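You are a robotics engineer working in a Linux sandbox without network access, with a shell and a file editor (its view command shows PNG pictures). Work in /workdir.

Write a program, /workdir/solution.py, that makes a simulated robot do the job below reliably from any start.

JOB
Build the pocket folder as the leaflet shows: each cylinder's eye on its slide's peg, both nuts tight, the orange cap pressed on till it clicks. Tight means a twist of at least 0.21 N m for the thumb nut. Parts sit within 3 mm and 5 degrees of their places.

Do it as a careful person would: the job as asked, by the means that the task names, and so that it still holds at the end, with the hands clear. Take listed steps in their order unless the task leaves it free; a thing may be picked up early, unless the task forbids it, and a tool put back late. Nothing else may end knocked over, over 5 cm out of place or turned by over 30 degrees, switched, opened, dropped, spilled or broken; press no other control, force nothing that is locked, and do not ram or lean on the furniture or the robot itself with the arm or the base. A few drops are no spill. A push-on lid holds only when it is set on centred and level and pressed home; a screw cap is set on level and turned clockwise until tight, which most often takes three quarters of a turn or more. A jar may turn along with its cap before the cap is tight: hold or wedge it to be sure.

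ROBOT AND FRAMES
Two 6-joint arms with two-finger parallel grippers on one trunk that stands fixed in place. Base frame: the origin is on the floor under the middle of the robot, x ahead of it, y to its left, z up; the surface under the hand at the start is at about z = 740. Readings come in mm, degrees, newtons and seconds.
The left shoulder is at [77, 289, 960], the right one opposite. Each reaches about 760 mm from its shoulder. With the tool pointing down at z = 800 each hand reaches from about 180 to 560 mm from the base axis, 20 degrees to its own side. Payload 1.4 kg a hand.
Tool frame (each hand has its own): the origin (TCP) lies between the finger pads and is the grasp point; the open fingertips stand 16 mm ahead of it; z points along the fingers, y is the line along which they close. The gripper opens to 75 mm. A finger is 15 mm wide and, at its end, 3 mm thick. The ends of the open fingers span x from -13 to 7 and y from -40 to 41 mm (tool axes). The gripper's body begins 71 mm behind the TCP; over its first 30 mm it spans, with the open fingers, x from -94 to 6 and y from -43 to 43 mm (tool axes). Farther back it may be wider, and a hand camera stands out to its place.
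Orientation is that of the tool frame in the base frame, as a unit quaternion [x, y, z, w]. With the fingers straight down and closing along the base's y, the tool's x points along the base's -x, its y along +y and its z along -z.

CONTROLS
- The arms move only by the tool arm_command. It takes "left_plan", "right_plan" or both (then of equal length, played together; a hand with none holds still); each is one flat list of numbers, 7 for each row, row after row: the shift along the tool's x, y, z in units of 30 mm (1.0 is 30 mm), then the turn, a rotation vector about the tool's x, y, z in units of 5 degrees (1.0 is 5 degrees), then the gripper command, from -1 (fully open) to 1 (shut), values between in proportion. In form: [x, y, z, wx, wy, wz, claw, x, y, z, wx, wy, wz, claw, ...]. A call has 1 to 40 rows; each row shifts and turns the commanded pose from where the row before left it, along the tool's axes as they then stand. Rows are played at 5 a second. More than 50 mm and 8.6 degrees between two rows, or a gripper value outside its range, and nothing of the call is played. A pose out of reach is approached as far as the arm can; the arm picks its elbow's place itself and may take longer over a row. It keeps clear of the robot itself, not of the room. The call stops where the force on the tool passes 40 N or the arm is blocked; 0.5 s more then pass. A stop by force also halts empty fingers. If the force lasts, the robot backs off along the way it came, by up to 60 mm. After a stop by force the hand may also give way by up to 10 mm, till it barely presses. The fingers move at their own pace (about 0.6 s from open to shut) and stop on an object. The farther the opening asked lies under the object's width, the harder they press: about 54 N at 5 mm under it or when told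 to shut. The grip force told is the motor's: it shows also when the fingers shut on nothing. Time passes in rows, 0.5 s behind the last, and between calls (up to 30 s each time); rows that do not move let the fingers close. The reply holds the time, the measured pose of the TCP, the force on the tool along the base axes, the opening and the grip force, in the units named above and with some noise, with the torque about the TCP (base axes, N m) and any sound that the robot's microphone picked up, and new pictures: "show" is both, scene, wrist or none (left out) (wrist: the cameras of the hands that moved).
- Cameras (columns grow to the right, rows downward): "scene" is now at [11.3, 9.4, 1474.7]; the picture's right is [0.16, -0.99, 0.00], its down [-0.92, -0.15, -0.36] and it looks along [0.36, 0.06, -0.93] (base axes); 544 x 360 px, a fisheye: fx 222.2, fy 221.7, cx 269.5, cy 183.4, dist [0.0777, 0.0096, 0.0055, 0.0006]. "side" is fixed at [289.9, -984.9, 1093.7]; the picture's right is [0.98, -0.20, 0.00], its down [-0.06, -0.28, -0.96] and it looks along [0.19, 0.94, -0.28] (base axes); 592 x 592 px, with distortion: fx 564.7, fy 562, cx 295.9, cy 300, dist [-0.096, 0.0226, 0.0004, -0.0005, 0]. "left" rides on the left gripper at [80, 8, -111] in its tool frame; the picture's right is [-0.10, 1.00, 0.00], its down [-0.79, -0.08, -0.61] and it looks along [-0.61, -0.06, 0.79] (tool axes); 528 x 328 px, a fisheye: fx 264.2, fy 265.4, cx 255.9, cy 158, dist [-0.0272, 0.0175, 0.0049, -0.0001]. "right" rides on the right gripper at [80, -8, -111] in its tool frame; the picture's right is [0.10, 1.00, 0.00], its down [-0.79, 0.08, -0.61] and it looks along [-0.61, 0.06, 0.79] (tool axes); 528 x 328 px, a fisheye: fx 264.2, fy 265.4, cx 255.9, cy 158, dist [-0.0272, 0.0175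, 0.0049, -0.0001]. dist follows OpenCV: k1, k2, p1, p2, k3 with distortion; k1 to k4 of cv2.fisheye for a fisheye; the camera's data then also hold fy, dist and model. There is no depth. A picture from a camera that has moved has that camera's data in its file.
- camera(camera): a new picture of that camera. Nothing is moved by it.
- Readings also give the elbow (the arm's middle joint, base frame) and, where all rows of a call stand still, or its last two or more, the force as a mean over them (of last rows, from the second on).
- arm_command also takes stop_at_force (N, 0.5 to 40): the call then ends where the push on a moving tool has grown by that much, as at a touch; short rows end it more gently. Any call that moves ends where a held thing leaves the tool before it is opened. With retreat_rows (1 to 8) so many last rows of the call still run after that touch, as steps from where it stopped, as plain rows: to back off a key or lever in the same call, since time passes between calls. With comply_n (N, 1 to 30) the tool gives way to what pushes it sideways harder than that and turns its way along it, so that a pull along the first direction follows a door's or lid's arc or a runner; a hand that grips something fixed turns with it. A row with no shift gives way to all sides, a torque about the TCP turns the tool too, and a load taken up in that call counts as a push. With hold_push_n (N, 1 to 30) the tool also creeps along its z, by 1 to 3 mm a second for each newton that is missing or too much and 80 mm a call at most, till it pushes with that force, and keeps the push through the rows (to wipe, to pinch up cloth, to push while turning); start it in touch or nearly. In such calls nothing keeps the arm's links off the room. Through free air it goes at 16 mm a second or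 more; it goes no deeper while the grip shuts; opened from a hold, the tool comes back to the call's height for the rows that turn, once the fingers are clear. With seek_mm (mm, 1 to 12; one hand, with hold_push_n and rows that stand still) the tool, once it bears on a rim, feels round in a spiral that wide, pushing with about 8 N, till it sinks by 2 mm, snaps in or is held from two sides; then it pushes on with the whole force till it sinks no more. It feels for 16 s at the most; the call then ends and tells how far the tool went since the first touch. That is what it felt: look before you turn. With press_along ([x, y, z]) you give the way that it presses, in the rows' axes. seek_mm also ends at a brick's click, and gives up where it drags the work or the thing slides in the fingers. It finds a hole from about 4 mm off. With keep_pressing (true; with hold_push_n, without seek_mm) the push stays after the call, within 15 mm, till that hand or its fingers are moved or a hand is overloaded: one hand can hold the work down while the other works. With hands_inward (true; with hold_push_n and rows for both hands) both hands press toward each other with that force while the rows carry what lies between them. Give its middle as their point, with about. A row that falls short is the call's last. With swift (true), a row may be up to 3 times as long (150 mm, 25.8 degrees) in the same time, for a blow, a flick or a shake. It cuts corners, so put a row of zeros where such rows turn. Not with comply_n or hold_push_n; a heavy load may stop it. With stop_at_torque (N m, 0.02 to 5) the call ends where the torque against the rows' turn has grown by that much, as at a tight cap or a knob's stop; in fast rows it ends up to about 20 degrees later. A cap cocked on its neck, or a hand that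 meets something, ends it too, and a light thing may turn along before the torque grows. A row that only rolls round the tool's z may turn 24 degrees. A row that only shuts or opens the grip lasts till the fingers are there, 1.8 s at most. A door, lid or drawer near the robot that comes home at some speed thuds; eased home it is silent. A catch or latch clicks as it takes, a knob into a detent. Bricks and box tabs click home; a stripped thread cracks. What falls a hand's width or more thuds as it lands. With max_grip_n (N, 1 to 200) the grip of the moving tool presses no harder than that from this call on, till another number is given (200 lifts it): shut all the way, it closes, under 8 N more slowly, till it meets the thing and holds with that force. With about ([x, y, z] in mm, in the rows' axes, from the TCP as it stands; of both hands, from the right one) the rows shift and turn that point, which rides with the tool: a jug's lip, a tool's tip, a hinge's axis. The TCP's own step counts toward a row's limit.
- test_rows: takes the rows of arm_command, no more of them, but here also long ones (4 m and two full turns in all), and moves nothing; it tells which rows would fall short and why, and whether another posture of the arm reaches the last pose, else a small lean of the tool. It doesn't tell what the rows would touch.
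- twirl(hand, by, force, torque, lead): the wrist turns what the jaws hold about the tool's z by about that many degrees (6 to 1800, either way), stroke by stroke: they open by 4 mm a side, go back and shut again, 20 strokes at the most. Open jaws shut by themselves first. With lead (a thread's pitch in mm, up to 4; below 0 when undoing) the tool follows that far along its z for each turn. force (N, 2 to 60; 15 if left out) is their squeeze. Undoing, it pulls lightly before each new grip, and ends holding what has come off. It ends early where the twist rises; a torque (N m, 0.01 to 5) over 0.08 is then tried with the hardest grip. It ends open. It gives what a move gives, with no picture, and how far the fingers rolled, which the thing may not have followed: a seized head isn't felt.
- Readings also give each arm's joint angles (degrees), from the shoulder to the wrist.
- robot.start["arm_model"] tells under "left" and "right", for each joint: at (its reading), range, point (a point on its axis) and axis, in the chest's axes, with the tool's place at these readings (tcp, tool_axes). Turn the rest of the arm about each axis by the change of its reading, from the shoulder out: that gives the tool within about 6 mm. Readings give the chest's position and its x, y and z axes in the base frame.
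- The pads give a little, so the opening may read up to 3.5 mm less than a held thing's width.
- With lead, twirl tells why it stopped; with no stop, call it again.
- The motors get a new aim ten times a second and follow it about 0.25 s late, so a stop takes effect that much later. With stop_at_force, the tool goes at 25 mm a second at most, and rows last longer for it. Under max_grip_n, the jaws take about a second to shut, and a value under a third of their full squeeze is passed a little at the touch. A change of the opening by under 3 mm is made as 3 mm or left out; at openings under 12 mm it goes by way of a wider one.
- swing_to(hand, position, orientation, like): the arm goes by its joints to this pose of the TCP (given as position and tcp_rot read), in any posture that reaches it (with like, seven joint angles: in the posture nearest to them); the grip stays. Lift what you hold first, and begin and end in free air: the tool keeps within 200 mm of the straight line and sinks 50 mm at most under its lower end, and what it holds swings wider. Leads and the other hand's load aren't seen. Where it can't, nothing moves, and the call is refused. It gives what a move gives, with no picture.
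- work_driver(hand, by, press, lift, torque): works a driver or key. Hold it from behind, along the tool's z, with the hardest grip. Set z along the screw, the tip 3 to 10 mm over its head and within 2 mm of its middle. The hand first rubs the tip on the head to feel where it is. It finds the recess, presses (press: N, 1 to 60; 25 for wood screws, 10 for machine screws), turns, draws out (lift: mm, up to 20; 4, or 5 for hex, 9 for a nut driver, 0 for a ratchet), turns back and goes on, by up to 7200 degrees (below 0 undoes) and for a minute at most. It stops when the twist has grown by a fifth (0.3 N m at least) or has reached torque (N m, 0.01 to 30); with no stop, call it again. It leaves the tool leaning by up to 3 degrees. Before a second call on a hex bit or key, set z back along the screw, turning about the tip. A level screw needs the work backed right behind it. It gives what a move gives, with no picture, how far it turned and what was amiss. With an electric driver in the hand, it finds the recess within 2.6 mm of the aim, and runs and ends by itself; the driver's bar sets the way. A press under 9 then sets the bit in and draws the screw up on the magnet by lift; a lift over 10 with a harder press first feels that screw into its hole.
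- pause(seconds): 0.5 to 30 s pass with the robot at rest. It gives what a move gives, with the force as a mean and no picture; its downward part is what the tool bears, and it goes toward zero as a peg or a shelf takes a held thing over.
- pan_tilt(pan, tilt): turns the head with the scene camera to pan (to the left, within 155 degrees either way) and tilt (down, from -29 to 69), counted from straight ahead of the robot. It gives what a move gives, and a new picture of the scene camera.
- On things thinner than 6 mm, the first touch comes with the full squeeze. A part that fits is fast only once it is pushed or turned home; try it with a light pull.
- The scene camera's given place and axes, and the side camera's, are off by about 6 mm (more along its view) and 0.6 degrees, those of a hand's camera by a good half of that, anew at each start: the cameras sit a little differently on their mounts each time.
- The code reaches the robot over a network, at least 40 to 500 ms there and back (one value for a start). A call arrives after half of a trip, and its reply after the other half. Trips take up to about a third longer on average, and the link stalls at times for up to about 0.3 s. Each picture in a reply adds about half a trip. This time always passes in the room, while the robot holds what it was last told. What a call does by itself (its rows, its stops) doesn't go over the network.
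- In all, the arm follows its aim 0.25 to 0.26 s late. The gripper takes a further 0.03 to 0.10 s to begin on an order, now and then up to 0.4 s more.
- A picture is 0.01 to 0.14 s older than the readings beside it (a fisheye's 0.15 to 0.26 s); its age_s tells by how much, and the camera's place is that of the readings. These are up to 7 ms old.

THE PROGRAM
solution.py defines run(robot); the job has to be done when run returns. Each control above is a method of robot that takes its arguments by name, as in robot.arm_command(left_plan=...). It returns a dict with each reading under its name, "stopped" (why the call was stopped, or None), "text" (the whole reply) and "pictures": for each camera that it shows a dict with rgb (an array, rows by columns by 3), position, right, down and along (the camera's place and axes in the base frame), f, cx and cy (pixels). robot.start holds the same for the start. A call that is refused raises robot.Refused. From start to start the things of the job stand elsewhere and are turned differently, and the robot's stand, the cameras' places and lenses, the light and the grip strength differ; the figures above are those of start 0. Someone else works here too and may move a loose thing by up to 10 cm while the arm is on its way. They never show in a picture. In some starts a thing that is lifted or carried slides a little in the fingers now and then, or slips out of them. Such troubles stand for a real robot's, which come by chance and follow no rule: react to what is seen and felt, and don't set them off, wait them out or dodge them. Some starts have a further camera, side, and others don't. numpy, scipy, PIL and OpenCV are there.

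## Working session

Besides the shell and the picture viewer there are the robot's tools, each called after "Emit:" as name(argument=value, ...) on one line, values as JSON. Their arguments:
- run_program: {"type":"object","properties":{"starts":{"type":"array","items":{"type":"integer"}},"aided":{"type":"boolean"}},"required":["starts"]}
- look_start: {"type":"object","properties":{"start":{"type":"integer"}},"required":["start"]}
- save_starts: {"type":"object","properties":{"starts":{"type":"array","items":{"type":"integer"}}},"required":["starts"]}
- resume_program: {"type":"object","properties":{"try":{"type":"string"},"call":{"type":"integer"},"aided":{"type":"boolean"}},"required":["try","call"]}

Start 0 reads:
clock: 0.0
left_position: [313.4, 109.4, 978.0]
left_tcp_rot: [0.005, 1.0, -0.007, -0.001]
left_contact_force: [-0.2, 0.2, -0.3]
left_ft_torque: [-0.02, 0.01, -0.01]
left_grip_width: 74.9
left_finger_force: 0.1
left_joint angles: [32.4, 17.6, 0.0, 84.7, 77.4, 89.2, 31.8]
left_elbow: [144.1, 247.1, 1212.0]
right_position: [243.7, -481.6, 998.2]
right_tcp_rot: [0.003, 1.0, -0.004, 0.002]
right_contact_force: [0.0, 0.3, -0.7]
right_ft_torque: [0.02, -0.03, -0.04]
right_grip_width: 74.9
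right_finger_force: 0.0
right_joint angles: [-38.5, 3.8, 0.0, 96.4, 79.3, 90.3, -38.2]
right_elbow: [88.8, -322.9, 1223.1]
chest position: [0.2, 0.1, 960.2]
chest axes: [[1.0, 0.0, 0.0], [0.0, 1.0, 0.0], [0.0, 0.0, 1.0]]
head pan, tilt: [9.3, 68.8]
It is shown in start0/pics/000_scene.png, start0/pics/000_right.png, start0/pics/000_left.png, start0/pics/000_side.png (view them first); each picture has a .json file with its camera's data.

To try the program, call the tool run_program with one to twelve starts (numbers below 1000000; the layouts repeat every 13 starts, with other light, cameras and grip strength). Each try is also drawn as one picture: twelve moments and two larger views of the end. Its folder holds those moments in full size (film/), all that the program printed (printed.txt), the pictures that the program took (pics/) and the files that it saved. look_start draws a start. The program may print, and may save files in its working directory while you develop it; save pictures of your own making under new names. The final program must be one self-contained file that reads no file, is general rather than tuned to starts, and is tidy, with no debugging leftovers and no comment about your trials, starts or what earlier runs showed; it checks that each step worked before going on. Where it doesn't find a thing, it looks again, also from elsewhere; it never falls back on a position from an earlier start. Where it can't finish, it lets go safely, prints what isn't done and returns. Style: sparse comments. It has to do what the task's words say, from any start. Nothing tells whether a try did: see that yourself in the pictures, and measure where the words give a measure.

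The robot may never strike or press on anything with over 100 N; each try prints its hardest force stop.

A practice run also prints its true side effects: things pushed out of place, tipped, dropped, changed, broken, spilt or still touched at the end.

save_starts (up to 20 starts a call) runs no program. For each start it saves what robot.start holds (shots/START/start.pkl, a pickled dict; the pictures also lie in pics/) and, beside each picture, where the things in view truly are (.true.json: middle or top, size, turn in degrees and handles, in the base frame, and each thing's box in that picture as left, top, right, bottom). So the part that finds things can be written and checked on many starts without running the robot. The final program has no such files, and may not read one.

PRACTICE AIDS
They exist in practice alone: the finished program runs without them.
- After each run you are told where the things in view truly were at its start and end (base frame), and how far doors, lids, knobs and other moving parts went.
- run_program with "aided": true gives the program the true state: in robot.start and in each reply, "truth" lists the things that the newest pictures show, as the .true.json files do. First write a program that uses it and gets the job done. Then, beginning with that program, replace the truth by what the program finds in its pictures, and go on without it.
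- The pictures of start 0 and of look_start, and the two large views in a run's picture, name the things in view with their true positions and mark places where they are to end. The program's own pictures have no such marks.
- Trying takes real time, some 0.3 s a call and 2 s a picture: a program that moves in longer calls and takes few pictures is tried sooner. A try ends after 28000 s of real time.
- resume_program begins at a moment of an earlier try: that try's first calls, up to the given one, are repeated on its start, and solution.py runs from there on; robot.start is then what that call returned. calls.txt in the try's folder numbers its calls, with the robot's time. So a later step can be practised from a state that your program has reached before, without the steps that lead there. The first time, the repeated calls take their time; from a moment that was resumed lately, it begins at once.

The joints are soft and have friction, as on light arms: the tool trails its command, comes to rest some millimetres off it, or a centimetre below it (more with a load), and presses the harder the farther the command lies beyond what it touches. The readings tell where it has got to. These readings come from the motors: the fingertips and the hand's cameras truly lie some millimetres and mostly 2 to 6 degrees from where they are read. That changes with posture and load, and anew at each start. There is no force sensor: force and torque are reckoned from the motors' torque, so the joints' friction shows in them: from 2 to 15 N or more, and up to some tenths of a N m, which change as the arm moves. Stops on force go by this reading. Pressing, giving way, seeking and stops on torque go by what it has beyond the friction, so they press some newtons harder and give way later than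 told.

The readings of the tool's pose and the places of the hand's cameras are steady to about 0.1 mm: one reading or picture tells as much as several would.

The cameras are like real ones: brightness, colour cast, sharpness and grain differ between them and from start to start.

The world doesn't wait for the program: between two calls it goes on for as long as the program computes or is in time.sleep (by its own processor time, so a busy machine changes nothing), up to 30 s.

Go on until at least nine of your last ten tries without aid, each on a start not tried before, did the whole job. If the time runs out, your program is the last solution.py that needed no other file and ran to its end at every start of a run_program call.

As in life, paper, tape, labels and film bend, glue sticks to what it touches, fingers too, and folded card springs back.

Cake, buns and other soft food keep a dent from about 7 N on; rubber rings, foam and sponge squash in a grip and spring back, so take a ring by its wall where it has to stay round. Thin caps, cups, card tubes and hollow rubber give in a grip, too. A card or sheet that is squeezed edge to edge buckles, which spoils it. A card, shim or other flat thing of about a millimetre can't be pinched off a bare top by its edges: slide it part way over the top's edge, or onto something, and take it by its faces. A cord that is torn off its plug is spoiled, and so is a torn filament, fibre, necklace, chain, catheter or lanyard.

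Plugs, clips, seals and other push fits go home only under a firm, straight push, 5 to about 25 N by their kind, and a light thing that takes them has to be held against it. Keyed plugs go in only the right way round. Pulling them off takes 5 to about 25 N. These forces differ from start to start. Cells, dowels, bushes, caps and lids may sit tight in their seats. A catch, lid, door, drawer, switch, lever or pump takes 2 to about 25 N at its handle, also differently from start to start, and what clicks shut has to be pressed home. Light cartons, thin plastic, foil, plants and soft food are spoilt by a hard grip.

```bash
cd /workdir; ls -laR . | head -60; cat start0/pics/*.json | head -150; nproc; free -g; python3 -V
```

```text
.:
total 16
drwxr-xr-x  4 agent agent 4096 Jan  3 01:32 .
drwxr-xr-x 22 root  root  4096 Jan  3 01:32 ..
drwxr-xr-x  2 agent agent 4096 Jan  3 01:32 pics
drwxr-xr-x  3 agent agent 4096 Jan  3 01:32 start0

./pics:
total 8
drwxr-xr-x 2 agent agent 4096 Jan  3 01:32 .
drwxr-xr-x 4 agent agent 4096 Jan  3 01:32 ..

./start0:
total 12
drwxr-xr-x 3 agent agent 4096 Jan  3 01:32 .
drwxr-xr-x 4 agent agent 4096 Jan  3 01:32 ..
drwxr-xr-x 2 agent agent 4096 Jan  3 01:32 pics

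./start0/pics:
total 1284
drwxr-xr-x 2 agent agent   4096 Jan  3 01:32 .
drwxr-xr-x 3 agent agent   4096 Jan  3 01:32 ..
-rw-r--r-- 1 agent agent    272 Jan  1  1970 000_left.json
-rw-r--r-- 1 agent agent 242411 Jan  1  1970 000_left.png
-rw-r--r-- 1 agent agent    275 Jan  1  1970 000_right.json
-rw-r--r-- 1 agent agent 232540 Jan  1  1970 000_right.png
-rw-r--r-- 1 agent agent    267 Jan  1  1970 000_scene.json
-rw-r--r-- 1 agent agent 300056 Jan  1  1970 000_scene.png
-rw-r--r-- 1 agent agent    275 Jan  1  1970 000_side.json
-rw-r--r-- 1 agent agent 504118 Jan  1  1970 000_side.png
{"position": [234.7, 119.5, 1088.3], "right": [0.1088, 0.994, -0.0152], "down": [0.788, -0.077, 0.6109], "along": [0.6061, -0.0784, -0.7915], "f": 264.2, "cx": 255.9, "cy": 158.0, "fy": 265.4, "dist": [-0.0272, 0.0175, 0.0049, -0.0001], "model": "fisheye", "age_s": 0.241}{"position": [162.4, -487.8, 1108.4], "right": [-0.0909, 0.9958, -0.0098], "down": [0.7858, 0.0778, 0.6136], "along": [0.6118, 0.0481, -0.7896], "f": 264.2, "cx": 255.9, "cy": 158.0, "fy": 265.4, "dist": [-0.0272, 0.0175, 0.0049, -0.0001], "model": "fisheye", "age_s": 0.198}{"position": [11.3, 9.4, 1474.7], "right": [0.1621, -0.9868, 0.0], "down": [-0.9197, -0.1511, -0.3624], "along": [0.3576, 0.0588, -0.932], "f": 222.2, "cx": 269.5, "cy": 183.4, "fy": 221.7, "dist": [0.0777, 0.0096, 0.0055, 0.0006], "model": "fisheye", "age_s": 0.194}{"position": [289.9, -984.9, 1093.7], "right": [0.9794, -0.2018, 0.0], "down": [-0.0573, -0.2783, -0.9588], "along": [0.1935, 0.9391, -0.2841], "f": 564.7, "cx": 295.9, "cy": 300.0, "fy": 562.0, "dist": [-0.096, 0.0226, 0.0004, -0.0005, 0], "model": "radial", "age_s": 0.039}2
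               total        used        free      shared  buff/cache   available
Mem:               3           0           3           0           0           3
Swap:              0           0           0
Python 3.13.15
```

View /workdir/start0/pics/000_scene.png

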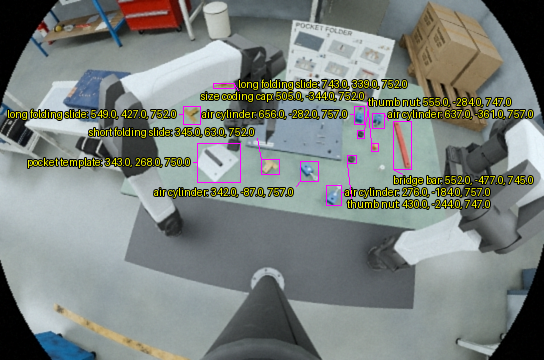

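View /workdir/start0/pics/000_right.png

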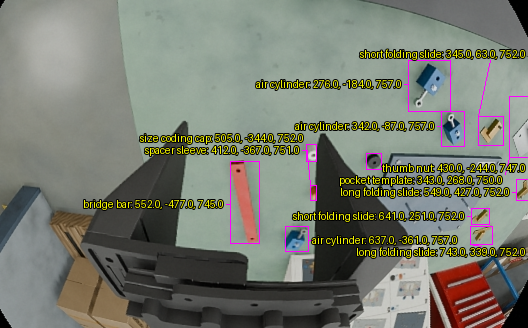

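View /workdir/start0/pics/000_left.png

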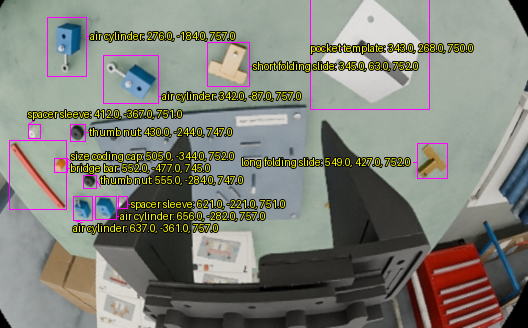

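View /workdir/start0/pics/000_side.png

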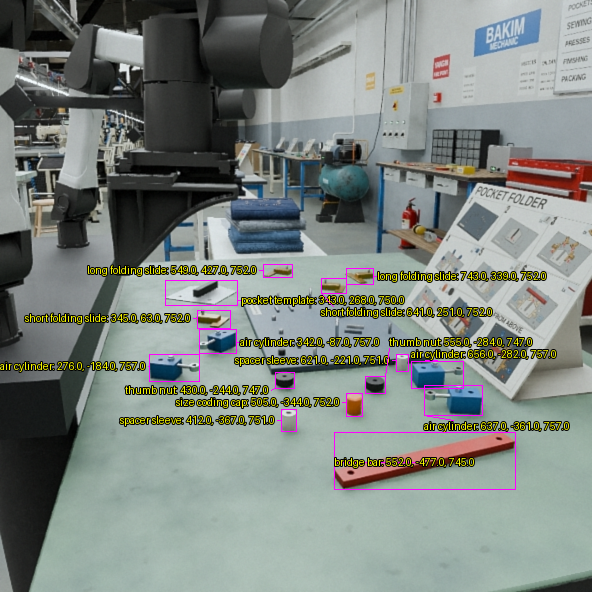

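Emit:
save_starts(starts=[0,1,2,3,4,5,6,7,8,9,10,11,12])

```text
shots/0: start.pkl, pics/000_scene.true.json, pics/000_right.true.json, pics/000_left.true.json, pics/000_side.true.json
shots/1: start.pkl, pics/000_scene.true.json, pics/000_right.true.json, pics/000_left.true.json, pics/000_side.true.json
shots/2: start.pkl, pics/000_scene.true.json, pics/000_right.true.json, pics/000_left.true.json, pics/000_side.true.json
shots/3: start.pkl, pics/000_scene.true.json, pics/000_right.true.json, pics/000_left.true.json, pics/000_side.true.json
shots/4: start.pkl, pics/000_scene.true.json, pics/000_right.true.json, pics/000_left.true.json, pics/000_side.true.json
shots/5: start.pkl, pics/000_scene.true.json, pics/000_right.true.json, pics/000_left.true.json, pics/000_side.true.json
shots/6: start.pkl, pics/000_scene.true.json, pics/000_right.true.json, pics/000_left.true.json, pics/000_side.true.json
shots/7: start.pkl, pics/000_scene.true.json, pics/000_right.true.json, pics/000_left.true.json, pics/000_side.true.json
shots/8: start.pkl, pics/000_scene.true.json, pics/000_right.true.json, pics/000_left.true.json, pics/000_side.true.json
shots/9: start.pkl, pics/000_scene.true.json, pics/000_right.true.json, pics/000_left.true.json, pics/000_side.true.json
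shots/10: start.pkl, pics/000_scene.true.json, pics/000_right.true.json, pics/000_left.true.json, pics/000_side.true.json
shots/11: start.pkl, pics/000_scene.true.json, pics/000_right.true.json, pics/000_left.true.json, pics/000_side.true.json
shots/12: start.pkl, pics/000_scene.true.json, pics/000_right.true.json, pics/000_left.true.json, pics/000_side.true.json
```

Emit:
look_start(start=1)

```text
clock: 0.0
left_position: [320.1, 233.3, 1006.8]
left_tcp_rot: [0.003, 1.0, 0.001, 0.003]
left_contact_force: [0.0, 0.5, 0.5]
left_ft_torque: [0.01, 0.01, -0.03]
left_grip_width: 74.9
left_finger_force: 0.1
left_joint angles: [12.5, 8.5, 0.0, 89.3, 81.9, 90.1, 12.2]
left_elbow: [118.1, 287.1, 1221.0]
right_position: [286.0, -424.6, 975.0]
right_tcp_rot: [0.004, 1.0, -0.002, -0.008]
right_contact_force: [0.1, -0.6, -0.2]
right_ft_torque: [-0.01, 0.02, 0.01]
right_grip_width: 74.9
right_finger_force: 0.0
right_joint angles: [-24.5, 6.2, 0.0, 99.4, 75.1, 90.6, -24.0]
right_elbow: [104.0, -320.1, 1222.0]
chest position: [-0.0, -0.1, 959.9]
chest axes: [[1.0, 0.0, 0.0], [0.0, 1.0, 0.0], [0.0, 0.0, 1.0]]
head pan, tilt: [7.0, 59.8]
pictures: runs/002_start1/pics/000_scene.png, runs/002_start1/pics/000_right.png, runs/002_start1/pics/000_left.png, runs/002_start1/pics/000_side.png
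```

```bash
cd /workdir; ls -R shots/0; cat shots/0/pics/000_scene.true.json; echo; cat shots/0/pics/000_side.true.json; python3 -c "
import pickle
s=pickle.load(open('shots/0/start.pkl','rb'))
for k,v in s.items():
    if k=='pictures':
        for c,p in v.items(): print(c,{a:(b if a!='rgb' else b.shape) for a,b in p.items()})
    else: print(k,':',v)
"; pip list 2>/dev/null
```

```text
shots/0:
pics
start.pkl

shots/0/pics:
000_left.json
000_left.png
000_left.true.json
000_right.json
000_right.png
000_right.true.json
000_scene.json
000_scene.png
000_scene.true.json
000_side.json
000_side.png
000_side.true.json
{"time_s": 0.0, "things": [{"name": "pocket template", "centre": [343.0, 268.0, 750.0], "size": [124.0, 138.0, 21.0], "yaw": -33.0, "tilt": 0, "foot_top_z": [740.0, 761.0], "box": [197, 143, 240, 182]}, {"name": "long folding slide", "centre": [743.0, 339.0, 752.0], "size": [54.0, 96.0, 25.0], "yaw": 6.0, "tilt": 0, "foot_top_z": [740.0, 765.0], "box": [213, 83, 234, 88]}, {"name": "air cylinder", "centre": [342.0, -87.0, 757.0], "size": [73.0, 30.0, 34.0], "yaw": 45.0, "tilt": 0, "foot_top_z": [740.0, 774.0], "box": [300, 161, 318, 181]}, {"name": "long folding slide", "centre": [549.0, 427.0, 752.0], "size": [54.0, 96.0, 25.0], "yaw": -39.0, "tilt": 0, "foot_top_z": [740.0, 765.0], "box": [183, 106, 200, 124]}, {"name": "air cylinder", "centre": [276.0, -184.0, 757.0], "size": [73.0, 30.0, 34.0], "yaw": 155.0, "tilt": 0, "foot_top_z": [740.0, 774.0], "box": [326, 185, 341, 205]}, {"name": "short folding slide", "centre": [641.0, 251.0, 752.0], "size": [54.0, 54.0, 25.0], "yaw": 156.0, "tilt": 0, "foot_top_z": [740.0, 765.0]}, {"name": "air cylinder", "centre": [656.0, -282.0, 757.0], "size": [73.0, 30.0, 34.0], "yaw": 174.0, "tilt": 0, "foot_top_z": [740.0,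 774.0], "box": [354, 106, 364, 124]}, {"name": "short folding slide", "centre": [345.0, 63.0, 752.0], "size": [54.0, 54.0, 25.0], "yaw": 153.0, "tilt": 0, "foot_top_z": [740.0, 765.0], "box": [261, 159, 279, 174]}, {"name": "air cylinder", "centre": [637.0, -361.0, 757.0], "size": [73.0, 30.0, 34.0], "yaw": -17.0, "tilt": 0, "foot_top_z": [740.0, 774.0], "box": [372, 113, 384, 128]}, {"name": "bridge bar", "centre": [552.0, -477.0, 745.0], "size": [224.0, 24.0, 10.0], "yaw": 8.0, "tilt": 0, "foot_top_z": [740.0, 750.0], "box": [393, 121, 411, 169]}, {"name": "spacer sleeve", "centre": [621.0, -221.0, 751.0], "size": [18.0, 18.0, 22.0], "yaw": 31.0, "tilt": 0, "foot_top_z": [740.0, 761.0]}, {"name": "spacer sleeve", "centre": [412.0, -367.0, 751.0], "size": [18.0, 18.0, 22.0], "yaw": 113.0, "tilt": 0, "foot_top_z": [740.0, 761.0]}, {"name": "thumb nut", "centre": [430.0, -244.0, 747.0], "size": [28.0, 28.0, 15.0], "yaw": -54.0, "tilt": 0, "foot_top_z": [740.0, 755.0], "box": [347, 155, 356, 163]}, {"name": "thumb nut", "centre": [555.0, -284.0, 747.0], "size": [28.0, 28.0, 15.0], "yaw": 123.0, "tilt": 0, "foot_top_z": [740.0, 755.0], "box": [357, 130, 364, 138]}, {"name": "size coding cap", "centre": [505.0, -344.0, 752.0], "size": [20.0, 20.0, 24.0], "yaw": -51.0, "tilt": 0, "foot_top_z": [740.0, 764.0], "box": [371, 143, 378, 151]}]}
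{"time_s": 0.0, "things": [{"name": "pocket template", "centre": [343.0, 268.0, 750.0], "size": [124.0, 138.0, 21.0], "yaw": -33.0, "tilt": 0, "foot_top_z": [740.0, 761.0], "box": [165, 280, 237, 305]}, {"name": "long folding slide", "centre": [743.0, 339.0, 752.0], "size": [54.0, 96.0, 25.0], "yaw": 6.0, "tilt": 0, "foot_top_z": [740.0, 765.0], "box": [346, 268, 373, 284]}, {"name": "air cylinder", "centre": [342.0, -87.0, 757.0], "size": [73.0, 30.0, 34.0], "yaw": 45.0, "tilt": 0, "foot_top_z": [740.0, 774.0], "box": [199, 329, 236, 353]}, {"name": "long folding slide", "centre": [549.0, 427.0, 752.0], "size": [54.0, 96.0, 25.0], "yaw": -39.0, "tilt": 0, "foot_top_z": [740.0, 765.0], "box": [263, 264, 292, 277]}, {"name": "air cylinder", "centre": [276.0, -184.0, 757.0], "size": [73.0, 30.0, 34.0], "yaw": 155.0, "tilt": 0, "foot_top_z": [740.0, 774.0], "box": [149, 354, 199, 381]}, {"name": "short folding slide", "centre": [641.0, 251.0, 752.0], "size": [54.0, 54.0, 25.0], "yaw": 156.0, "tilt": 0, "foot_top_z": [740.0, 765.0], "box": [321, 278, 346, 293]}, {"name": "air cylinder", "centre": [656.0, -282.0, 757.0], "size": [73.0, 30.0, 34.0], "yaw": 174.0, "tilt": 0, "foot_top_z": [740.0, 774.0], "box": [411, 361, 463, 388]}, {"name": "short folding slide", "centre": [345.0, 63.0, 752.0], "size": [54.0, 54.0, 25.0], "yaw": 153.0, "tilt": 0, "foot_top_z": [740.0, 765.0], "box": [197, 310, 230, 328]}, {"name": "air cylinder", "centre": [637.0, -361.0, 757.0], "size": [73.0, 30.0, 34.0], "yaw": -17.0, "tilt": 0, "foot_top_z": [740.0, 774.0], "box": [424, 385, 482, 415]}, {"name": "bridge bar", "centre": [552.0, -477.0, 745.0], "size": [224.0, 24.0, 10.0], "yaw": 8.0, "tilt": 0, "foot_top_z": [740.0, 750.0], "box": [334, 432, 515, 489]}, {"name": "spacer sleeve", "centre":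 [621.0, -221.0, 751.0], "size": [18.0, 18.0, 22.0], "yaw": 31.0, "tilt": 0, "foot_top_z": [740.0, 761.0], "box": [396, 354, 408, 371]}, {"name": "spacer sleeve", "centre": [412.0, -367.0, 751.0], "size": [18.0, 18.0, 22.0], "yaw": 113.0, "tilt": 0, "foot_top_z": [740.0, 761.0], "box": [281, 409, 296, 431]}, {"name": "thumb nut", "centre": [430.0, -244.0, 747.0], "size": [28.0, 28.0, 15.0], "yaw": -54.0, "tilt": 0, "foot_top_z": [740.0, 755.0], "box": [275, 372, 294, 388]}, {"name": "thumb nut", "centre": [555.0, -284.0, 747.0], "size": [28.0, 28.0, 15.0], "yaw": 123.0, "tilt": 0, "foot_top_z": [740.0, 755.0], "box": [365, 376, 385, 393]}, {"name": "size coding cap", "centre": [505.0, -344.0, 752.0], "size": [20.0, 20.0, 24.0], "yaw": -51.0, "tilt": 0, "foot_top_z": [740.0, 764.0], "box": [346, 393, 362, 416]}]}stopped : None
text : clock: 0.0
left_position: [313.4, 109.4, 978.0]
left_tcp_rot: [0.005, 1.0, -0.007, -0.001]
left_contact_force: [-0.2, 0.2, -0.3]
left_ft_torque: [-0.02, 0.01, -0.01]
left_grip_width: 74.9
left_finger_force: 0.1
left_joint angles: [32.4, 17.6, 0.0, 84.7, 77.4, 89.2, 31.8]
left_elbow: [144.1, 247.1, 1212.0]
right_position: [243.7, -481.6, 998.2]
right_tcp_rot: [0.003, 1.0, -0.004, 0.002]
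right_contact_force: [0.0, 0.3, -0.7]
right_ft_torque: [0.02, -0.03, -0.04]
right_grip_width: 74.9
right_finger_force: 0.0
right_joint angles: [-38.5, 3.8, 0.0, 96.4, 79.3, 90.3, -38.2]
right_elbow: [88.8, -322.9, 1223.1]
chest position: [0.2, 0.1, 960.2]
chest axes: [[1.0, 0.0, 0.0], [0.0, 1.0, 0.0], [0.0, 0.0, 1.0]]
head pan, tilt: [9.3, 68.8]
clock : 0.0
left_position : [313.4, 109.4, 978.0]
left_tcp_rot : [0.005, 1.0, -0.007, -0.001]
left_contact_force : [-0.2, 0.2, -0.3]
left_ft_torque : [-0.02, 0.01, -0.01]
left_grip_width : 74.9
left_finger_force : 0.1
left_joint angles : [32.4, 17.6, 0.0, 84.7, 77.4, 89.2, 31.8]
left_elbow : [144.1, 247.1, 1212.0]
right_position : [243.7, -481.6, 998.2]
right_tcp_rot : [0.003, 1.0, -0.004, 0.002]
right_contact_force : [0.0, 0.3, -0.7]
right_ft_torque : [0.02, -0.03, -0.04]
right_grip_width : 74.9
right_finger_force : 0.0
right_joint angles : [-38.5, 3.8, 0.0, 96.4, 79.3, 90.3, -38.2]
right_elbow : [88.8, -322.9, 1223.1]
chest position : [0.2, 0.1, 960.2]
chest axes : [[1.0, 0.0, 0.0], [0.0, 1.0, 0.0], [0.0, 0.0, 1.0]]
head pan, tilt : [9.3, 68.8]
scene {'position': array([  11.3,    9.4, 1474.7]), 'right': array([ 0.1621, -0.9868,  0.    ]), 'down': array([-0.9197, -0.1511, -0.3624]), 'along': array([ 0.3576,  0.0588, -0.932 ]), 'f': 222.2, 'cx': 269.5, 'cy': 183.4, 'fy': 221.7, 'dist': array([0.0777, 0.0096, 0.0055, 0.0006]), 'model': 'fisheye', 'age_s': 0.194, 'rgb': (360, 544, 3)}
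right {'position': array([ 162.4, -487.8, 1108.4]), 'right': array([-0.0909,  0.9958, -0.0098]), 'down': array([0.7858, 0.0778, 0.6136]), 'along': array([ 0.6118,  0.0481, -0.7896]), 'f': 264.2, 'cx': 255.9, 'cy': 158.0, 'fy': 265.4, 'dist': array([-0.0272,  0.0175,  0.0049, -0.0001]), 'model': 'fisheye', 'age_s': 0.198, 'rgb': (328, 528, 3)}
left {'position': array([ 234.7,  119.5, 1088.3]), 'right': array([ 0.1088,  0.994 , -0.0152]), 'down': array([ 0.788 , -0.077 ,  0.6109]), 'along': array([ 0.6061, -0.0784, -0.7915]), 'f': 264.2, 'cx': 255.9, 'cy': 158.0, 'fy': 265.4, 'dist': array([-0.0272,  0.0175,  0.0049, -0.0001]), 'model': 'fisheye', 'age_s': 0.241, 'rgb': (328, 528, 3)}
side {'position': array([ 289.9, -984.9, 1093.7]), 'right': array([ 0.9794, -0.2018,  0.    ]), 'down': array([-0.0573, -0.2783, -0.9588]), 'along': array([ 0.1935,  0.9391, -0.2841]), 'f': 564.7, 'cx': 295.9, 'cy': 300.0, 'fy': 562.0, 'dist': array([-0.096 ,  0.0226,  0.0004, -0.0005,  0.    ]), 'model': 'radial', 'age_s': 0.039, 'rgb': (592, 592, 3)}
arm_model : {'left': {'at': [32.36, 17.59, 0.0, 84.69, 77.38, 89.23, 31.78], 'range': [[-148.0, 173.0], [-88.0, 118.0], [0.0, 0.0], [2.0, 175.0], [-88.0, 88.0], [2.0, 178.0], [-118.0, 118.0]], 'point': [[60.0, 300.0, -40.9], [76.9, 289.3, 0.0], [76.9, 289.3, 0.0], [144.3, 246.6, 251.7], [357.3, 111.6, 258.2], [391.0, 90.3, 184.5], [357.6, 110.9, 148.9]], 'axis': [[0.0, 0.0, -1.0], [0.5352, 0.8447, 0.0], [0.0, 0.0, 0.0], [0.5352, 0.8447, 0.0], [0.5352, 0.8447, 0.0], [0.8447, -0.5352, 0.006], [0.0021, 0.0145, 0.9999]], 'slides': [False, False, False, False, False, False, False], 'tcp': [313.3, 109.4, 18.0], 'tool_axes': [[-0.9999, 0.0102, 0.002], [0.0102, 0.9998, -0.0145], [-0.0021, -0.0145, -0.9999]]}, 'right': {'at': [-38.48, 3.81, 0.0, 96.43,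 79.25, 90.28, -38.16], 'range': [[-148.0, 173.0], [-88.0, 118.0], [0.0, 0.0], [2.0, 175.0], [-88.0, 88.0], [2.0, 178.0], [-118.0, 118.0]], 'point': [[60.0, -300.0, -40.9], [75.7, -312.4, 0.0], [75.7, -312.4, 0.0], [89.4, -323.4, 263.4], [286.5, -480.0, 278.9], [317.9, -505.0, 205.2], [287.1, -480.8, 169.6]], 'axis': [[0.0, 0.0, 1.0], [0.6222, 0.7828, 0.0], [0.0, 0.0, 0.0], [0.6222, 0.7828, 0.0], [0.6222, 0.7828, 0.0], [-0.7828, 0.6222, -0.0087], [0.0038, -0.0093, -1.0]], 'slides': [False, False, False, False, False, False, False], 'tcp': [243.6, -481.7, 38.4], 'tool_axes': [[-1.0, 0.0056, -0.0038], [0.0057, 0.9999, -0.0093], [0.0038, -0.0093, -1.0]]}}
```

View /workdir/runs/002_start1/pics/000_scene.png

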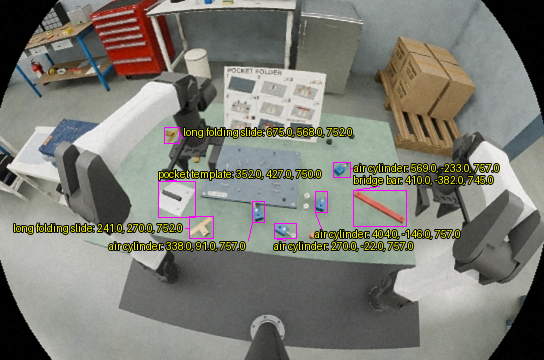

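```bash
cd /workdir; mkdir -p v; python3 -c "
from PIL import Image
import json,glob,os
for g,ss in enumerate([[0,1,2,3,4,5],[6,7,8,9,10,11,12]]):
    W=Image.new('RGB',(544*3,360*3))
    for i,s in enumerate(ss):
        W.paste(Image.open(f'shots/{s}/pics/000_scene.png'),((i%3)*544,(i//3)*360))
    W.save(f'v/all{g}.png')
for s in range(13):
    T={}
    for f in glob.glob(f'shots/{s}/pics/*.true.json'):
        for t in json.load(open(f))['things']:
            T[(t['name'],tuple(t['centre']))]=t
    print(s,len(T),[os.path.basename(f) for f in glob.glob(f'shots/{s}/pics/*.png')])
    for k in sorted(T): print('   ',k[0],k[1],T[k]['yaw'],T[k]['size'], {a:b for a,b in T[k].items() if a not in ('name','centre','size','yaw','tilt','foot_top_z','box')})
" | awk '{print}' | cut -c1-110; python3 -c "import numpy,scipy,cv2,PIL; print(numpy.__version__,scipy.__version__,cv2.__version__,PIL.__version__)"; python3 -c "import torch"; python3 -c "import sklearn"; python3 -c "import matplotlib"; which gcc g++ cc
```

```text
0 15 ['000_scene.png', '000_left.png', '000_right.png', '000_side.png']
    air cylinder (276.0, -184.0, 757.0) 155.0 [73.0, 30.0, 34.0] {}
    air cylinder (342.0, -87.0, 757.0) 45.0 [73.0, 30.0, 34.0] {}
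    air cylinder (637.0, -361.0, 757.0) -17.0 [73.0, 30.0, 34.0] {}
    air cylinder (656.0, -282.0, 757.0) 174.0 [73.0, 30.0, 34.0] {}
    bridge bar (552.0, -477.0, 745.0) 8.0 [224.0, 24.0, 10.0] {}
    long folding slide (549.0, 427.0, 752.0) -39.0 [54.0, 96.0, 25.0] {}
    long folding slide (743.0, 339.0, 752.0) 6.0 [54.0, 96.0, 25.0] {}
    pocket template (343.0, 268.0, 750.0) -33.0 [124.0, 138.0, 21.0] {}
    short folding slide (345.0, 63.0, 752.0) 153.0 [54.0, 54.0, 25.0] {}
    short folding slide (641.0, 251.0, 752.0) 156.0 [54.0, 54.0, 25.0] {}
    size coding cap (505.0, -344.0, 752.0) -51.0 [20.0, 20.0, 24.0] {}
    spacer sleeve (412.0, -367.0, 751.0) 113.0 [18.0, 18.0, 22.0] {}
    spacer sleeve (621.0, -221.0, 751.0) 31.0 [18.0, 18.0, 22.0] {}
    thumb nut (430.0, -244.0, 747.0) -54.0 [28.0, 28.0, 15.0] {}
    thumb nut (555.0, -284.0, 747.0) 123.0 [28.0, 28.0, 15.0] {}
1 15 ['000_scene.png', '000_left.png', '000_right.png', '000_side.png']
    air cylinder (270.0, -22.0, 757.0) 65.0 [73.0, 30.0, 34.0] {}
    air cylinder (338.0, 91.0, 757.0) -153.0 [73.0, 30.0, 34.0] {}
    air cylinder (404.0, -146.0, 757.0) 167.0 [73.0, 30.0, 34.0] {}
    air cylinder (569.0, -233.0, 757.0) 134.0 [73.0, 30.0, 34.0] {}
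    bridge bar (410.0, -382.0, 745.0) -117.0 [224.0, 24.0, 10.0] {}
    long folding slide (241.0, 270.0, 752.0) -131.0 [54.0, 96.0, 25.0] {}
    long folding slide (675.0, 568.0, 752.0) 78.0 [54.0, 96.0, 25.0] {}
    pocket template (352.0, 427.0, 750.0) -14.0 [124.0, 138.0, 21.0] {}
    short folding slide (539.0, 464.0, 752.0) 4.0 [54.0, 54.0, 25.0] {}
    short folding slide (551.0, 385.0, 752.0) -167.0 [54.0, 54.0, 25.0] {}
    size coding cap (268.0, -116.0, 752.0) 81.0 [20.0, 20.0, 24.0] {}
    spacer sleeve (374.0, -87.0, 751.0) -25.0 [18.0, 18.0, 22.0] {}
    spacer sleeve (418.0, -89.0, 751.0) -37.0 [18.0, 18.0, 22.0] {}
    thumb nut (712.0, -182.0, 747.0) -84.0 [28.0, 28.0, 15.0] {}
    thumb nut (764.0, -292.0, 747.0) 18.0 [28.0, 28.0, 15.0] {}
2 15 ['000_scene.png', '000_left.png', '000_right.png', '000_side.png']
    air cylinder (263.0, -162.0, 757.0) -173.0 [73.0, 30.0, 34.0] {}
    air cylinder (478.0, -493.0, 757.0) -18.0 [73.0, 30.0, 34.0] {}
    air cylinder (481.0, -587.0, 757.0) 46.0 [73.0, 30.0, 34.0] {}
    air cylinder (714.0, -439.0, 757.0) -150.0 [73.0, 30.0, 34.0] {}
    bridge bar (243.0, -518.0, 745.0) 23.0 [224.0, 24.0, 10.0] {}
    long folding slide (446.0, 140.0, 752.0) 110.0 [54.0, 96.0, 25.0] {}
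    long folding slide (477.0, 301.0, 752.0) 141.0 [54.0, 96.0, 25.0] {}
    pocket template (216.0, 6.0, 750.0) 59.0 [124.0, 138.0, 21.0] {}
    short folding slide (555.0, 164.0, 752.0) -125.0 [54.0, 54.0, 25.0] {}
    short folding slide (642.0, 362.0, 752.0) 45.0 [54.0, 54.0, 25.0] {}
    size coding cap (585.0, -363.0, 752.0) 19.0 [20.0, 20.0, 24.0] {}
    spacer sleeve (450.0, -655.0, 751.0) 147.0 [18.0, 18.0, 22.0] {}
    spacer sleeve (559.0, -452.0, 751.0) 146.0 [18.0, 18.0, 22.0] {}
    thumb nut (376.0, -367.0, 747.0) 46.0 [28.0, 28.0, 15.0] {}
    thumb nut (643.0, -339.0, 747.0) 120.0 [28.0, 28.0, 15.0] {}
3 15 ['000_scene.png', '000_left.png', '000_right.png', '000_side.png']
    air cylinder (342.0, 40.0, 757.0) -162.0 [73.0, 30.0, 34.0] {}
    air cylinder (365.0, -267.0, 757.0) 80.0 [73.0, 30.0, 34.0] {}
    air cylinder (582.0, -339.0, 757.0) 137.0 [73.0, 30.0, 34.0] {}
    air cylinder (659.0, -263.0, 757.0) -91.0 [73.0, 30.0, 34.0] {}
    bridge bar (302.0, -454.0, 745.0) 16.0 [224.0, 24.0, 10.0] {}
    long folding slide (264.0, 186.0, 752.0) -46.0 [54.0, 96.0, 25.0] {}
    long folding slide (727.0, 434.0, 752.0) 6.0 [54.0, 96.0, 25.0] {}
    pocket template (531.0, 275.0, 750.0) -81.0 [124.0, 138.0, 21.0] {}
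    short folding slide (315.0, 376.0, 752.0) -87.0 [54.0, 54.0, 25.0] {}
    short folding slide (545.0, 404.0, 752.0) 55.0 [54.0, 54.0, 25.0] {}
    size coding cap (685.0, -419.0, 752.0) 159.0 [20.0, 20.0, 24.0] {}
    spacer sleeve (586.0, -250.0, 751.0) 44.0 [18.0, 18.0, 22.0] {}
    spacer sleeve (773.0, -383.0, 751.0) -142.0 [18.0, 18.0, 22.0] {}
    thumb nut (463.0, -278.0, 747.0) -44.0 [28.0, 28.0, 15.0] {}
    thumb nut (467.0, -392.0, 747.0) 59.0 [28.0, 28.0, 15.0] {}
4 15 ['000_scene.png', '000_left.png', '000_right.png', '000_side.png']
    air cylinder (362.0, -139.0, 757.0) 52.0 [73.0, 30.0, 34.0] {}
    air cylinder (384.0, 71.0, 757.0) -171.0 [73.0, 30.0, 34.0] {}
    air cylinder (406.0, 200.0, 757.0) 179.0 [73.0, 30.0, 34.0] {}
    air cylinder (684.0, -269.0, 757.0) -178.0 [73.0, 30.0, 34.0] {}
    bridge bar (362.0, -288.0, 745.0) -5.0 [224.0, 24.0, 10.0] {}
    long folding slide (452.0, 602.0, 752.0) 161.0 [54.0, 96.0, 25.0] {}
    long folding slide (664.0, 424.0, 752.0) -177.0 [54.0, 96.0, 25.0] {}
    pocket template (493.0, 367.0, 750.0) -90.0 [124.0, 138.0, 21.0] {}
    short folding slide (374.0, 481.0, 752.0) -150.0 [54.0, 54.0, 25.0] {}
    short folding slide (740.0, 293.0, 752.0) 60.0 [54.0, 54.0, 25.0] {}
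    size coding cap (620.0, -127.0, 752.0) -80.0 [20.0, 20.0, 24.0] {}
    spacer sleeve (531.0, -291.0, 751.0) 2.0 [18.0, 18.0, 22.0] {}
    spacer sleeve (541.0, -149.0, 751.0) -118.0 [18.0, 18.0, 22.0] {}
    thumb nut (501.0, -203.0, 747.0) 37.0 [28.0, 28.0, 15.0] {}
    thumb nut (795.0, -280.0, 747.0) -27.0 [28.0, 28.0, 15.0] {}
5 15 ['000_scene.png', '000_left.png', '000_right.png', '000_side.png']
    air cylinder (509.0, -144.0, 757.0) -51.0 [73.0, 30.0, 34.0] {}
    air cylinder (543.0, -314.0, 757.0) -129.0 [73.0, 30.0, 34.0] {}
    air cylinder (640.0, -200.0, 757.0) 59.0 [73.0, 30.0, 34.0] {}
    air cylinder (799.0, -232.0, 757.0) 46.0 [73.0, 30.0, 34.0] {}
    bridge bar (373.0, -410.0, 745.0) -46.0 [224.0, 24.0, 10.0] {}
    long folding slide (487.0, 532.0, 752.0) -173.0 [54.0, 96.0, 25.0] {}
    long folding slide (732.0, 554.0, 752.0) -20.0 [54.0, 96.0, 25.0] {}
    pocket template (274.0, 105.0, 750.0) -93.0 [124.0, 138.0, 21.0] {}
    short folding slide (484.0, 399.0, 752.0) -162.0 [54.0, 54.0, 25.0] {}
    short folding slide (606.0, 485.0, 752.0) -149.0 [54.0, 54.0, 25.0] {}
    size coding cap (694.0, -284.0, 752.0) 31.0 [20.0, 20.0, 24.0] {}
    spacer sleeve (373.0, 58.0, 751.0) -124.0 [18.0, 18.0, 22.0] {}
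    spacer sleeve (708.0, -214.0, 751.0) 164.0 [18.0, 18.0, 22.0] {}
    thumb nut (359.0, -19.0, 747.0) 65.0 [28.0, 28.0, 15.0] {}
    thumb nut (395.0, -170.0, 747.0) 128.0 [28.0, 28.0, 15.0] {}
6 15 ['000_scene.png', '000_left.png', '000_right.png', '000_side.png']
    air cylinder (276.0, -225.0, 757.0) 131.0 [73.0, 30.0, 34.0] {}
    air cylinder (459.0, -307.0, 757.0) -85.0 [73.0, 30.0, 34.0] {}
    air cylinder (564.0, -221.0, 757.0) -164.0 [73.0, 30.0, 34.0] {}
    air cylinder (705.0, -319.0, 757.0) -98.0 [73.0, 30.0, 34.0] {}
    bridge bar (463.0, -491.0, 745.0) 98.0 [224.0, 24.0, 10.0] {}
    long folding slide (395.0, 400.0, 752.0) 80.0 [54.0, 96.0, 25.0] {}
    long folding slide (787.0, 330.0, 752.0) -18.0 [54.0, 96.0, 25.0] {}
    pocket template (458.0, 260.0, 750.0) -172.0 [124.0, 138.0, 21.0] {}
    short folding slide (608.0, 356.0, 752.0) -154.0 [54.0, 54.0, 25.0] {}
    short folding slide (637.0, 251.0, 752.0) 148.0 [54.0, 54.0, 25.0] {}
    size coding cap (573.0, -401.0, 752.0) -102.0 [20.0, 20.0, 24.0] {}
    spacer sleeve (534.0, -313.0, 751.0) -167.0 [18.0, 18.0, 22.0] {}
    spacer sleeve (670.0, -248.0, 751.0) 93.0 [18.0, 18.0, 22.0] {}
    thumb nut (323.0, -49.0, 747.0) 69.0 [28.0, 28.0, 15.0] {}
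    thumb nut (349.0, -326.0, 747.0) -49.0 [28.0, 28.0, 15.0] {}
7 14 ['000_scene.png', '000_left.png', '000_right.png', '000_side.png']
    air cylinder (261.0, -221.0, 757.0) -129.0 [73.0, 30.0, 34.0] {}
    air cylinder (327.0, -68.0, 757.0) 50.0 [73.0, 30.0, 34.0] {}
    air cylinder (607.0, -322.0, 757.0) -118.0 [73.0, 30.0, 34.0] {}
    air cylinder (640.0, -213.0, 757.0) -113.0 [73.0, 30.0, 34.0] {}
    bridge bar (528.0, -466.0, 745.0) 33.0 [224.0, 24.0, 10.0] {}
    long folding slide (405.0, 484.0, 752.0) -71.0 [54.0, 96.0, 25.0] {}
    long folding slide (447.0, 327.0, 752.0) 177.0 [54.0, 96.0, 25.0] {}
    pocket template (617.0, 333.0, 750.0) 104.0 [124.0, 138.0, 21.0] {}
    short folding slide (277.0, 271.0, 752.0) 5.0 [54.0, 54.0, 25.0] {}
    short folding slide (558.0, 564.0, 752.0) 141.0 [54.0, 54.0, 25.0] {}
    size coding cap (556.0, -173.0, 752.0) 4.0 [20.0, 20.0, 24.0] {}
    spacer sleeve (326.0, -212.0, 751.0) -1.0 [18.0, 18.0, 22.0] {}
    thumb nut (466.0, -281.0, 747.0) 122.0 [28.0, 28.0, 15.0] {}
    thumb nut (770.0, -278.0, 747.0) -123.0 [28.0, 28.0, 15.0] {}
8 15 ['000_scene.png', '000_left.png', '000_right.png', '000_side.png']
    air cylinder (255.0, -172.0, 757.0) -60.0 [73.0, 30.0, 34.0] {}
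    air cylinder (364.0, -217.0, 757.0) -151.0 [73.0, 30.0, 34.0] {}
    air cylinder (474.0, -401.0, 757.0) 115.0 [73.0, 30.0, 34.0] {}
    air cylinder (714.0, -348.0, 757.0) 133.0 [73.0, 30.0, 34.0] {}
    bridge bar (242.0, -385.0, 745.0) -159.0 [224.0, 24.0, 10.0] {}
    long folding slide (612.0, 328.0, 752.0) -175.0 [54.0, 96.0, 25.0] {}
    long folding slide (624.0, 218.0, 752.0) 82.0 [54.0, 96.0, 25.0] {}
    pocket template (296.0, 203.0, 750.0) -147.0 [124.0, 138.0, 21.0] {}
    short folding slide (405.0, 488.0, 752.0) -116.0 [54.0, 54.0, 25.0] {}
    short folding slide (498.0, 255.0, 752.0) -125.0 [54.0, 54.0, 25.0] {}
    size coding cap (302.0, -299.0, 752.0) 2.0 [20.0, 20.0, 24.0] {}
    spacer sleeve (460.0, -241.0, 751.0) 62.0 [18.0, 18.0, 22.0] {}
    spacer sleeve (528.0, -480.0, 751.0) 39.0 [18.0, 18.0, 22.0] {}
    thumb nut (510.0, -292.0, 747.0) 50.0 [28.0, 28.0, 15.0] {}
    thumb nut (618.0, -402.0, 747.0) 154.0 [28.0, 28.0, 15.0] {}
9 15 ['000_scene.png', '000_left.png', '000_right.png', '000_side.png']
    air cylinder (254.0, 54.0, 757.0) 165.0 [73.0, 30.0, 34.0] {}
    air cylinder (300.0, -43.0, 757.0) 49.0 [73.0, 30.0, 34.0] {}
    air cylinder (421.0, -271.0, 757.0) -113.0 [73.0, 30.0, 34.0] {}
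    air cylinder (628.0, -300.0, 757.0) -100.0 [73.0, 30.0, 34.0] {}
    bridge bar (541.0, -514.0, 745.0) 54.0 [224.0, 24.0, 10.0] {}
    long folding slide (377.0, 393.0, 752.0) 100.0 [54.0, 96.0, 25.0] {}
    long folding slide (737.0, 272.0, 752.0) -86.0 [54.0, 96.0, 25.0] {}
    pocket template (370.0, 267.0, 750.0) 85.0 [124.0, 138.0, 21.0] {}
    short folding slide (510.0, 403.0, 752.0) 160.0 [54.0, 54.0, 25.0] {}
    short folding slide (608.0, 270.0, 752.0) -109.0 [54.0, 54.0, 25.0] {}
    size coding cap (657.0, -55.0, 752.0) 48.0 [20.0, 20.0, 24.0] {}
    spacer sleeve (282.0, -136.0, 751.0) 40.0 [18.0, 18.0, 22.0] {}
    spacer sleeve (334.0, -428.0, 751.0) 149.0 [18.0, 18.0, 22.0] {}
    thumb nut (357.0, -373.0, 747.0) 130.0 [28.0, 28.0, 15.0] {}
    thumb nut (678.0, -413.0, 747.0) -165.0 [28.0, 28.0, 15.0] {}
10 15 ['000_scene.png', '000_left.png', '000_right.png', '000_side.png']
    air cylinder (285.0, -118.0, 757.0) -80.0 [73.0, 30.0, 34.0] {}
    air cylinder (480.0, -362.0, 757.0) 148.0 [73.0, 30.0, 34.0] {}
    air cylinder (506.0, -268.0, 757.0) -106.0 [73.0, 30.0, 34.0] {}
    air cylinder (677.0, -259.0, 757.0) -180.0 [73.0, 30.0, 34.0] {}
    bridge bar (521.0, -526.0, 745.0) -51.0 [224.0, 24.0, 10.0] {}
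    long folding slide (482.0, 298.0, 752.0) -5.0 [54.0, 96.0, 25.0] {}
    long folding slide (713.0, 388.0, 752.0) 163.0 [54.0, 96.0, 25.0] {}
    pocket template (308.0, 208.0, 750.0) -167.0 [124.0, 138.0, 21.0] {}
    short folding slide (349.0, 38.0, 752.0) 111.0 [54.0, 54.0, 25.0] {}
    short folding slide (508.0, 409.0, 752.0) -105.0 [54.0, 54.0, 25.0] {}
    size coding cap (779.0, -296.0, 752.0) -67.0 [20.0, 20.0, 24.0] {}
    spacer sleeve (331.0, -25.0, 751.0) 62.0 [18.0, 18.0, 22.0] {}
    spacer sleeve (349.0, -347.0, 751.0) 37.0 [18.0, 18.0, 22.0] {}
    thumb nut (581.0, -389.0, 747.0) 62.0 [28.0, 28.0, 15.0] {}
    thumb nut (786.0, -234.0, 747.0) -145.0 [28.0, 28.0, 15.0] {}
11 15 ['000_scene.png', '000_left.png', '000_right.png', '000_side.png']
    air cylinder (442.0, -465.0, 757.0) -103.0 [73.0, 30.0, 34.0] {}
    air cylinder (477.0, 156.0, 757.0) 142.0 [73.0, 30.0, 34.0] {}
    air cylinder (592.0, -541.0, 757.0) -45.0 [73.0, 30.0, 34.0] {}
    air cylinder (610.0, -328.0, 757.0) -57.0 [73.0, 30.0, 34.0] {}
    bridge bar (290.0, -489.0, 745.0) -104.0 [224.0, 24.0, 10.0] {}
    long folding slide (429.0, 387.0, 752.0) -178.0 [54.0, 96.0, 25.0] {}
    long folding slide (569.0, 372.0, 752.0) -140.0 [54.0, 96.0, 25.0] {}
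    pocket template (312.0, 136.0, 750.0) -124.0 [124.0, 138.0, 21.0] {}
    short folding slide (642.0, 234.0, 752.0) 99.0 [54.0, 54.0, 25.0] {}
    short folding slide (771.0, 203.0, 752.0) -175.0 [54.0, 54.0, 25.0] {}
    size coding cap (560.0, -450.0, 752.0) -125.0 [20.0, 20.0, 24.0] {}
    spacer sleeve (312.0, -208.0, 751.0) -43.0 [18.0, 18.0, 22.0] {}
    spacer sleeve (329.0, -324.0, 751.0) -13.0 [18.0, 18.0, 22.0] {}
    thumb nut (495.0, -329.0, 747.0) -61.0 [28.0, 28.0, 15.0] {}
    thumb nut (651.0, -434.0, 747.0) 8.0 [28.0, 28.0, 15.0] {}
12 15 ['000_scene.png', '000_left.png', '000_right.png', '000_side.png']
    air cylinder (270.0, -130.0, 757.0) 117.0 [73.0, 30.0, 34.0] {}
    air cylinder (362.0, -2.0, 757.0) 161.0 [73.0, 30.0, 34.0] {}
    air cylinder (363.0, -136.0, 757.0) -104.0 [73.0, 30.0, 34.0] {}
    air cylinder (587.0, -271.0, 757.0) -120.0 [73.0, 30.0, 34.0] {}
    bridge bar (534.0, -423.0, 745.0) -3.0 [224.0, 24.0, 10.0] {}
    long folding slide (565.0, 325.0, 752.0) -37.0 [54.0, 96.0, 25.0] {}
    long folding slide (746.0, 391.0, 752.0) -105.0 [54.0, 96.0, 25.0] {}
    pocket template (301.0, 109.0, 750.0) -89.0 [124.0, 138.0, 21.0] {}
    short folding slide (441.0, 404.0, 752.0) -171.0 [54.0, 54.0, 25.0] {}
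    short folding slide (644.0, 190.0, 752.0) -19.0 [54.0, 54.0, 25.0] {}
    size coding cap (570.0, -371.0, 752.0) 0.0 [20.0, 20.0, 24.0] {}
    spacer sleeve (611.0, -365.0, 751.0) 158.0 [18.0, 18.0, 22.0] {}
    spacer sleeve (786.0, -264.0, 751.0) 125.0 [18.0, 18.0, 22.0] {}
    thumb nut (323.0, -284.0, 747.0) 33.0 [28.0, 28.0, 15.0] {}
    thumb nut (496.0, -248.0, 747.0) -122.0 [28.0, 28.0, 15.0] {}
2.3.5 1.16.1 4.12.0 12.3.0Traceback (most recent call last):
  File "<string>", line 1, in <module>
    import torch
ModuleNotFoundError: No module named 'torch'
Traceback (most recent call last):
  File "<string>", line 1, in <module>
    import sklearn
ModuleNotFoundError: No module named 'sklearn'
Traceback (most recent call last):
  File "<string>", line 1, in <module>
    import matplotlib
ModuleNotFoundError: No module named 'matplotlib'
which: no gcc in (/usr/local/sbin:/usr/local/bin:/usr/sbin:/usr/bin:/sbin:/bin)
which: no g++ in (/usr/local/sbin:/usr/local/bin:/usr/sbin:/usr/bin:/sbin:/bin)
which: no cc in (/usr/local/sbin:/usr/local/bin:/usr/sbin:/usr/bin:/sbin:/bin)
```

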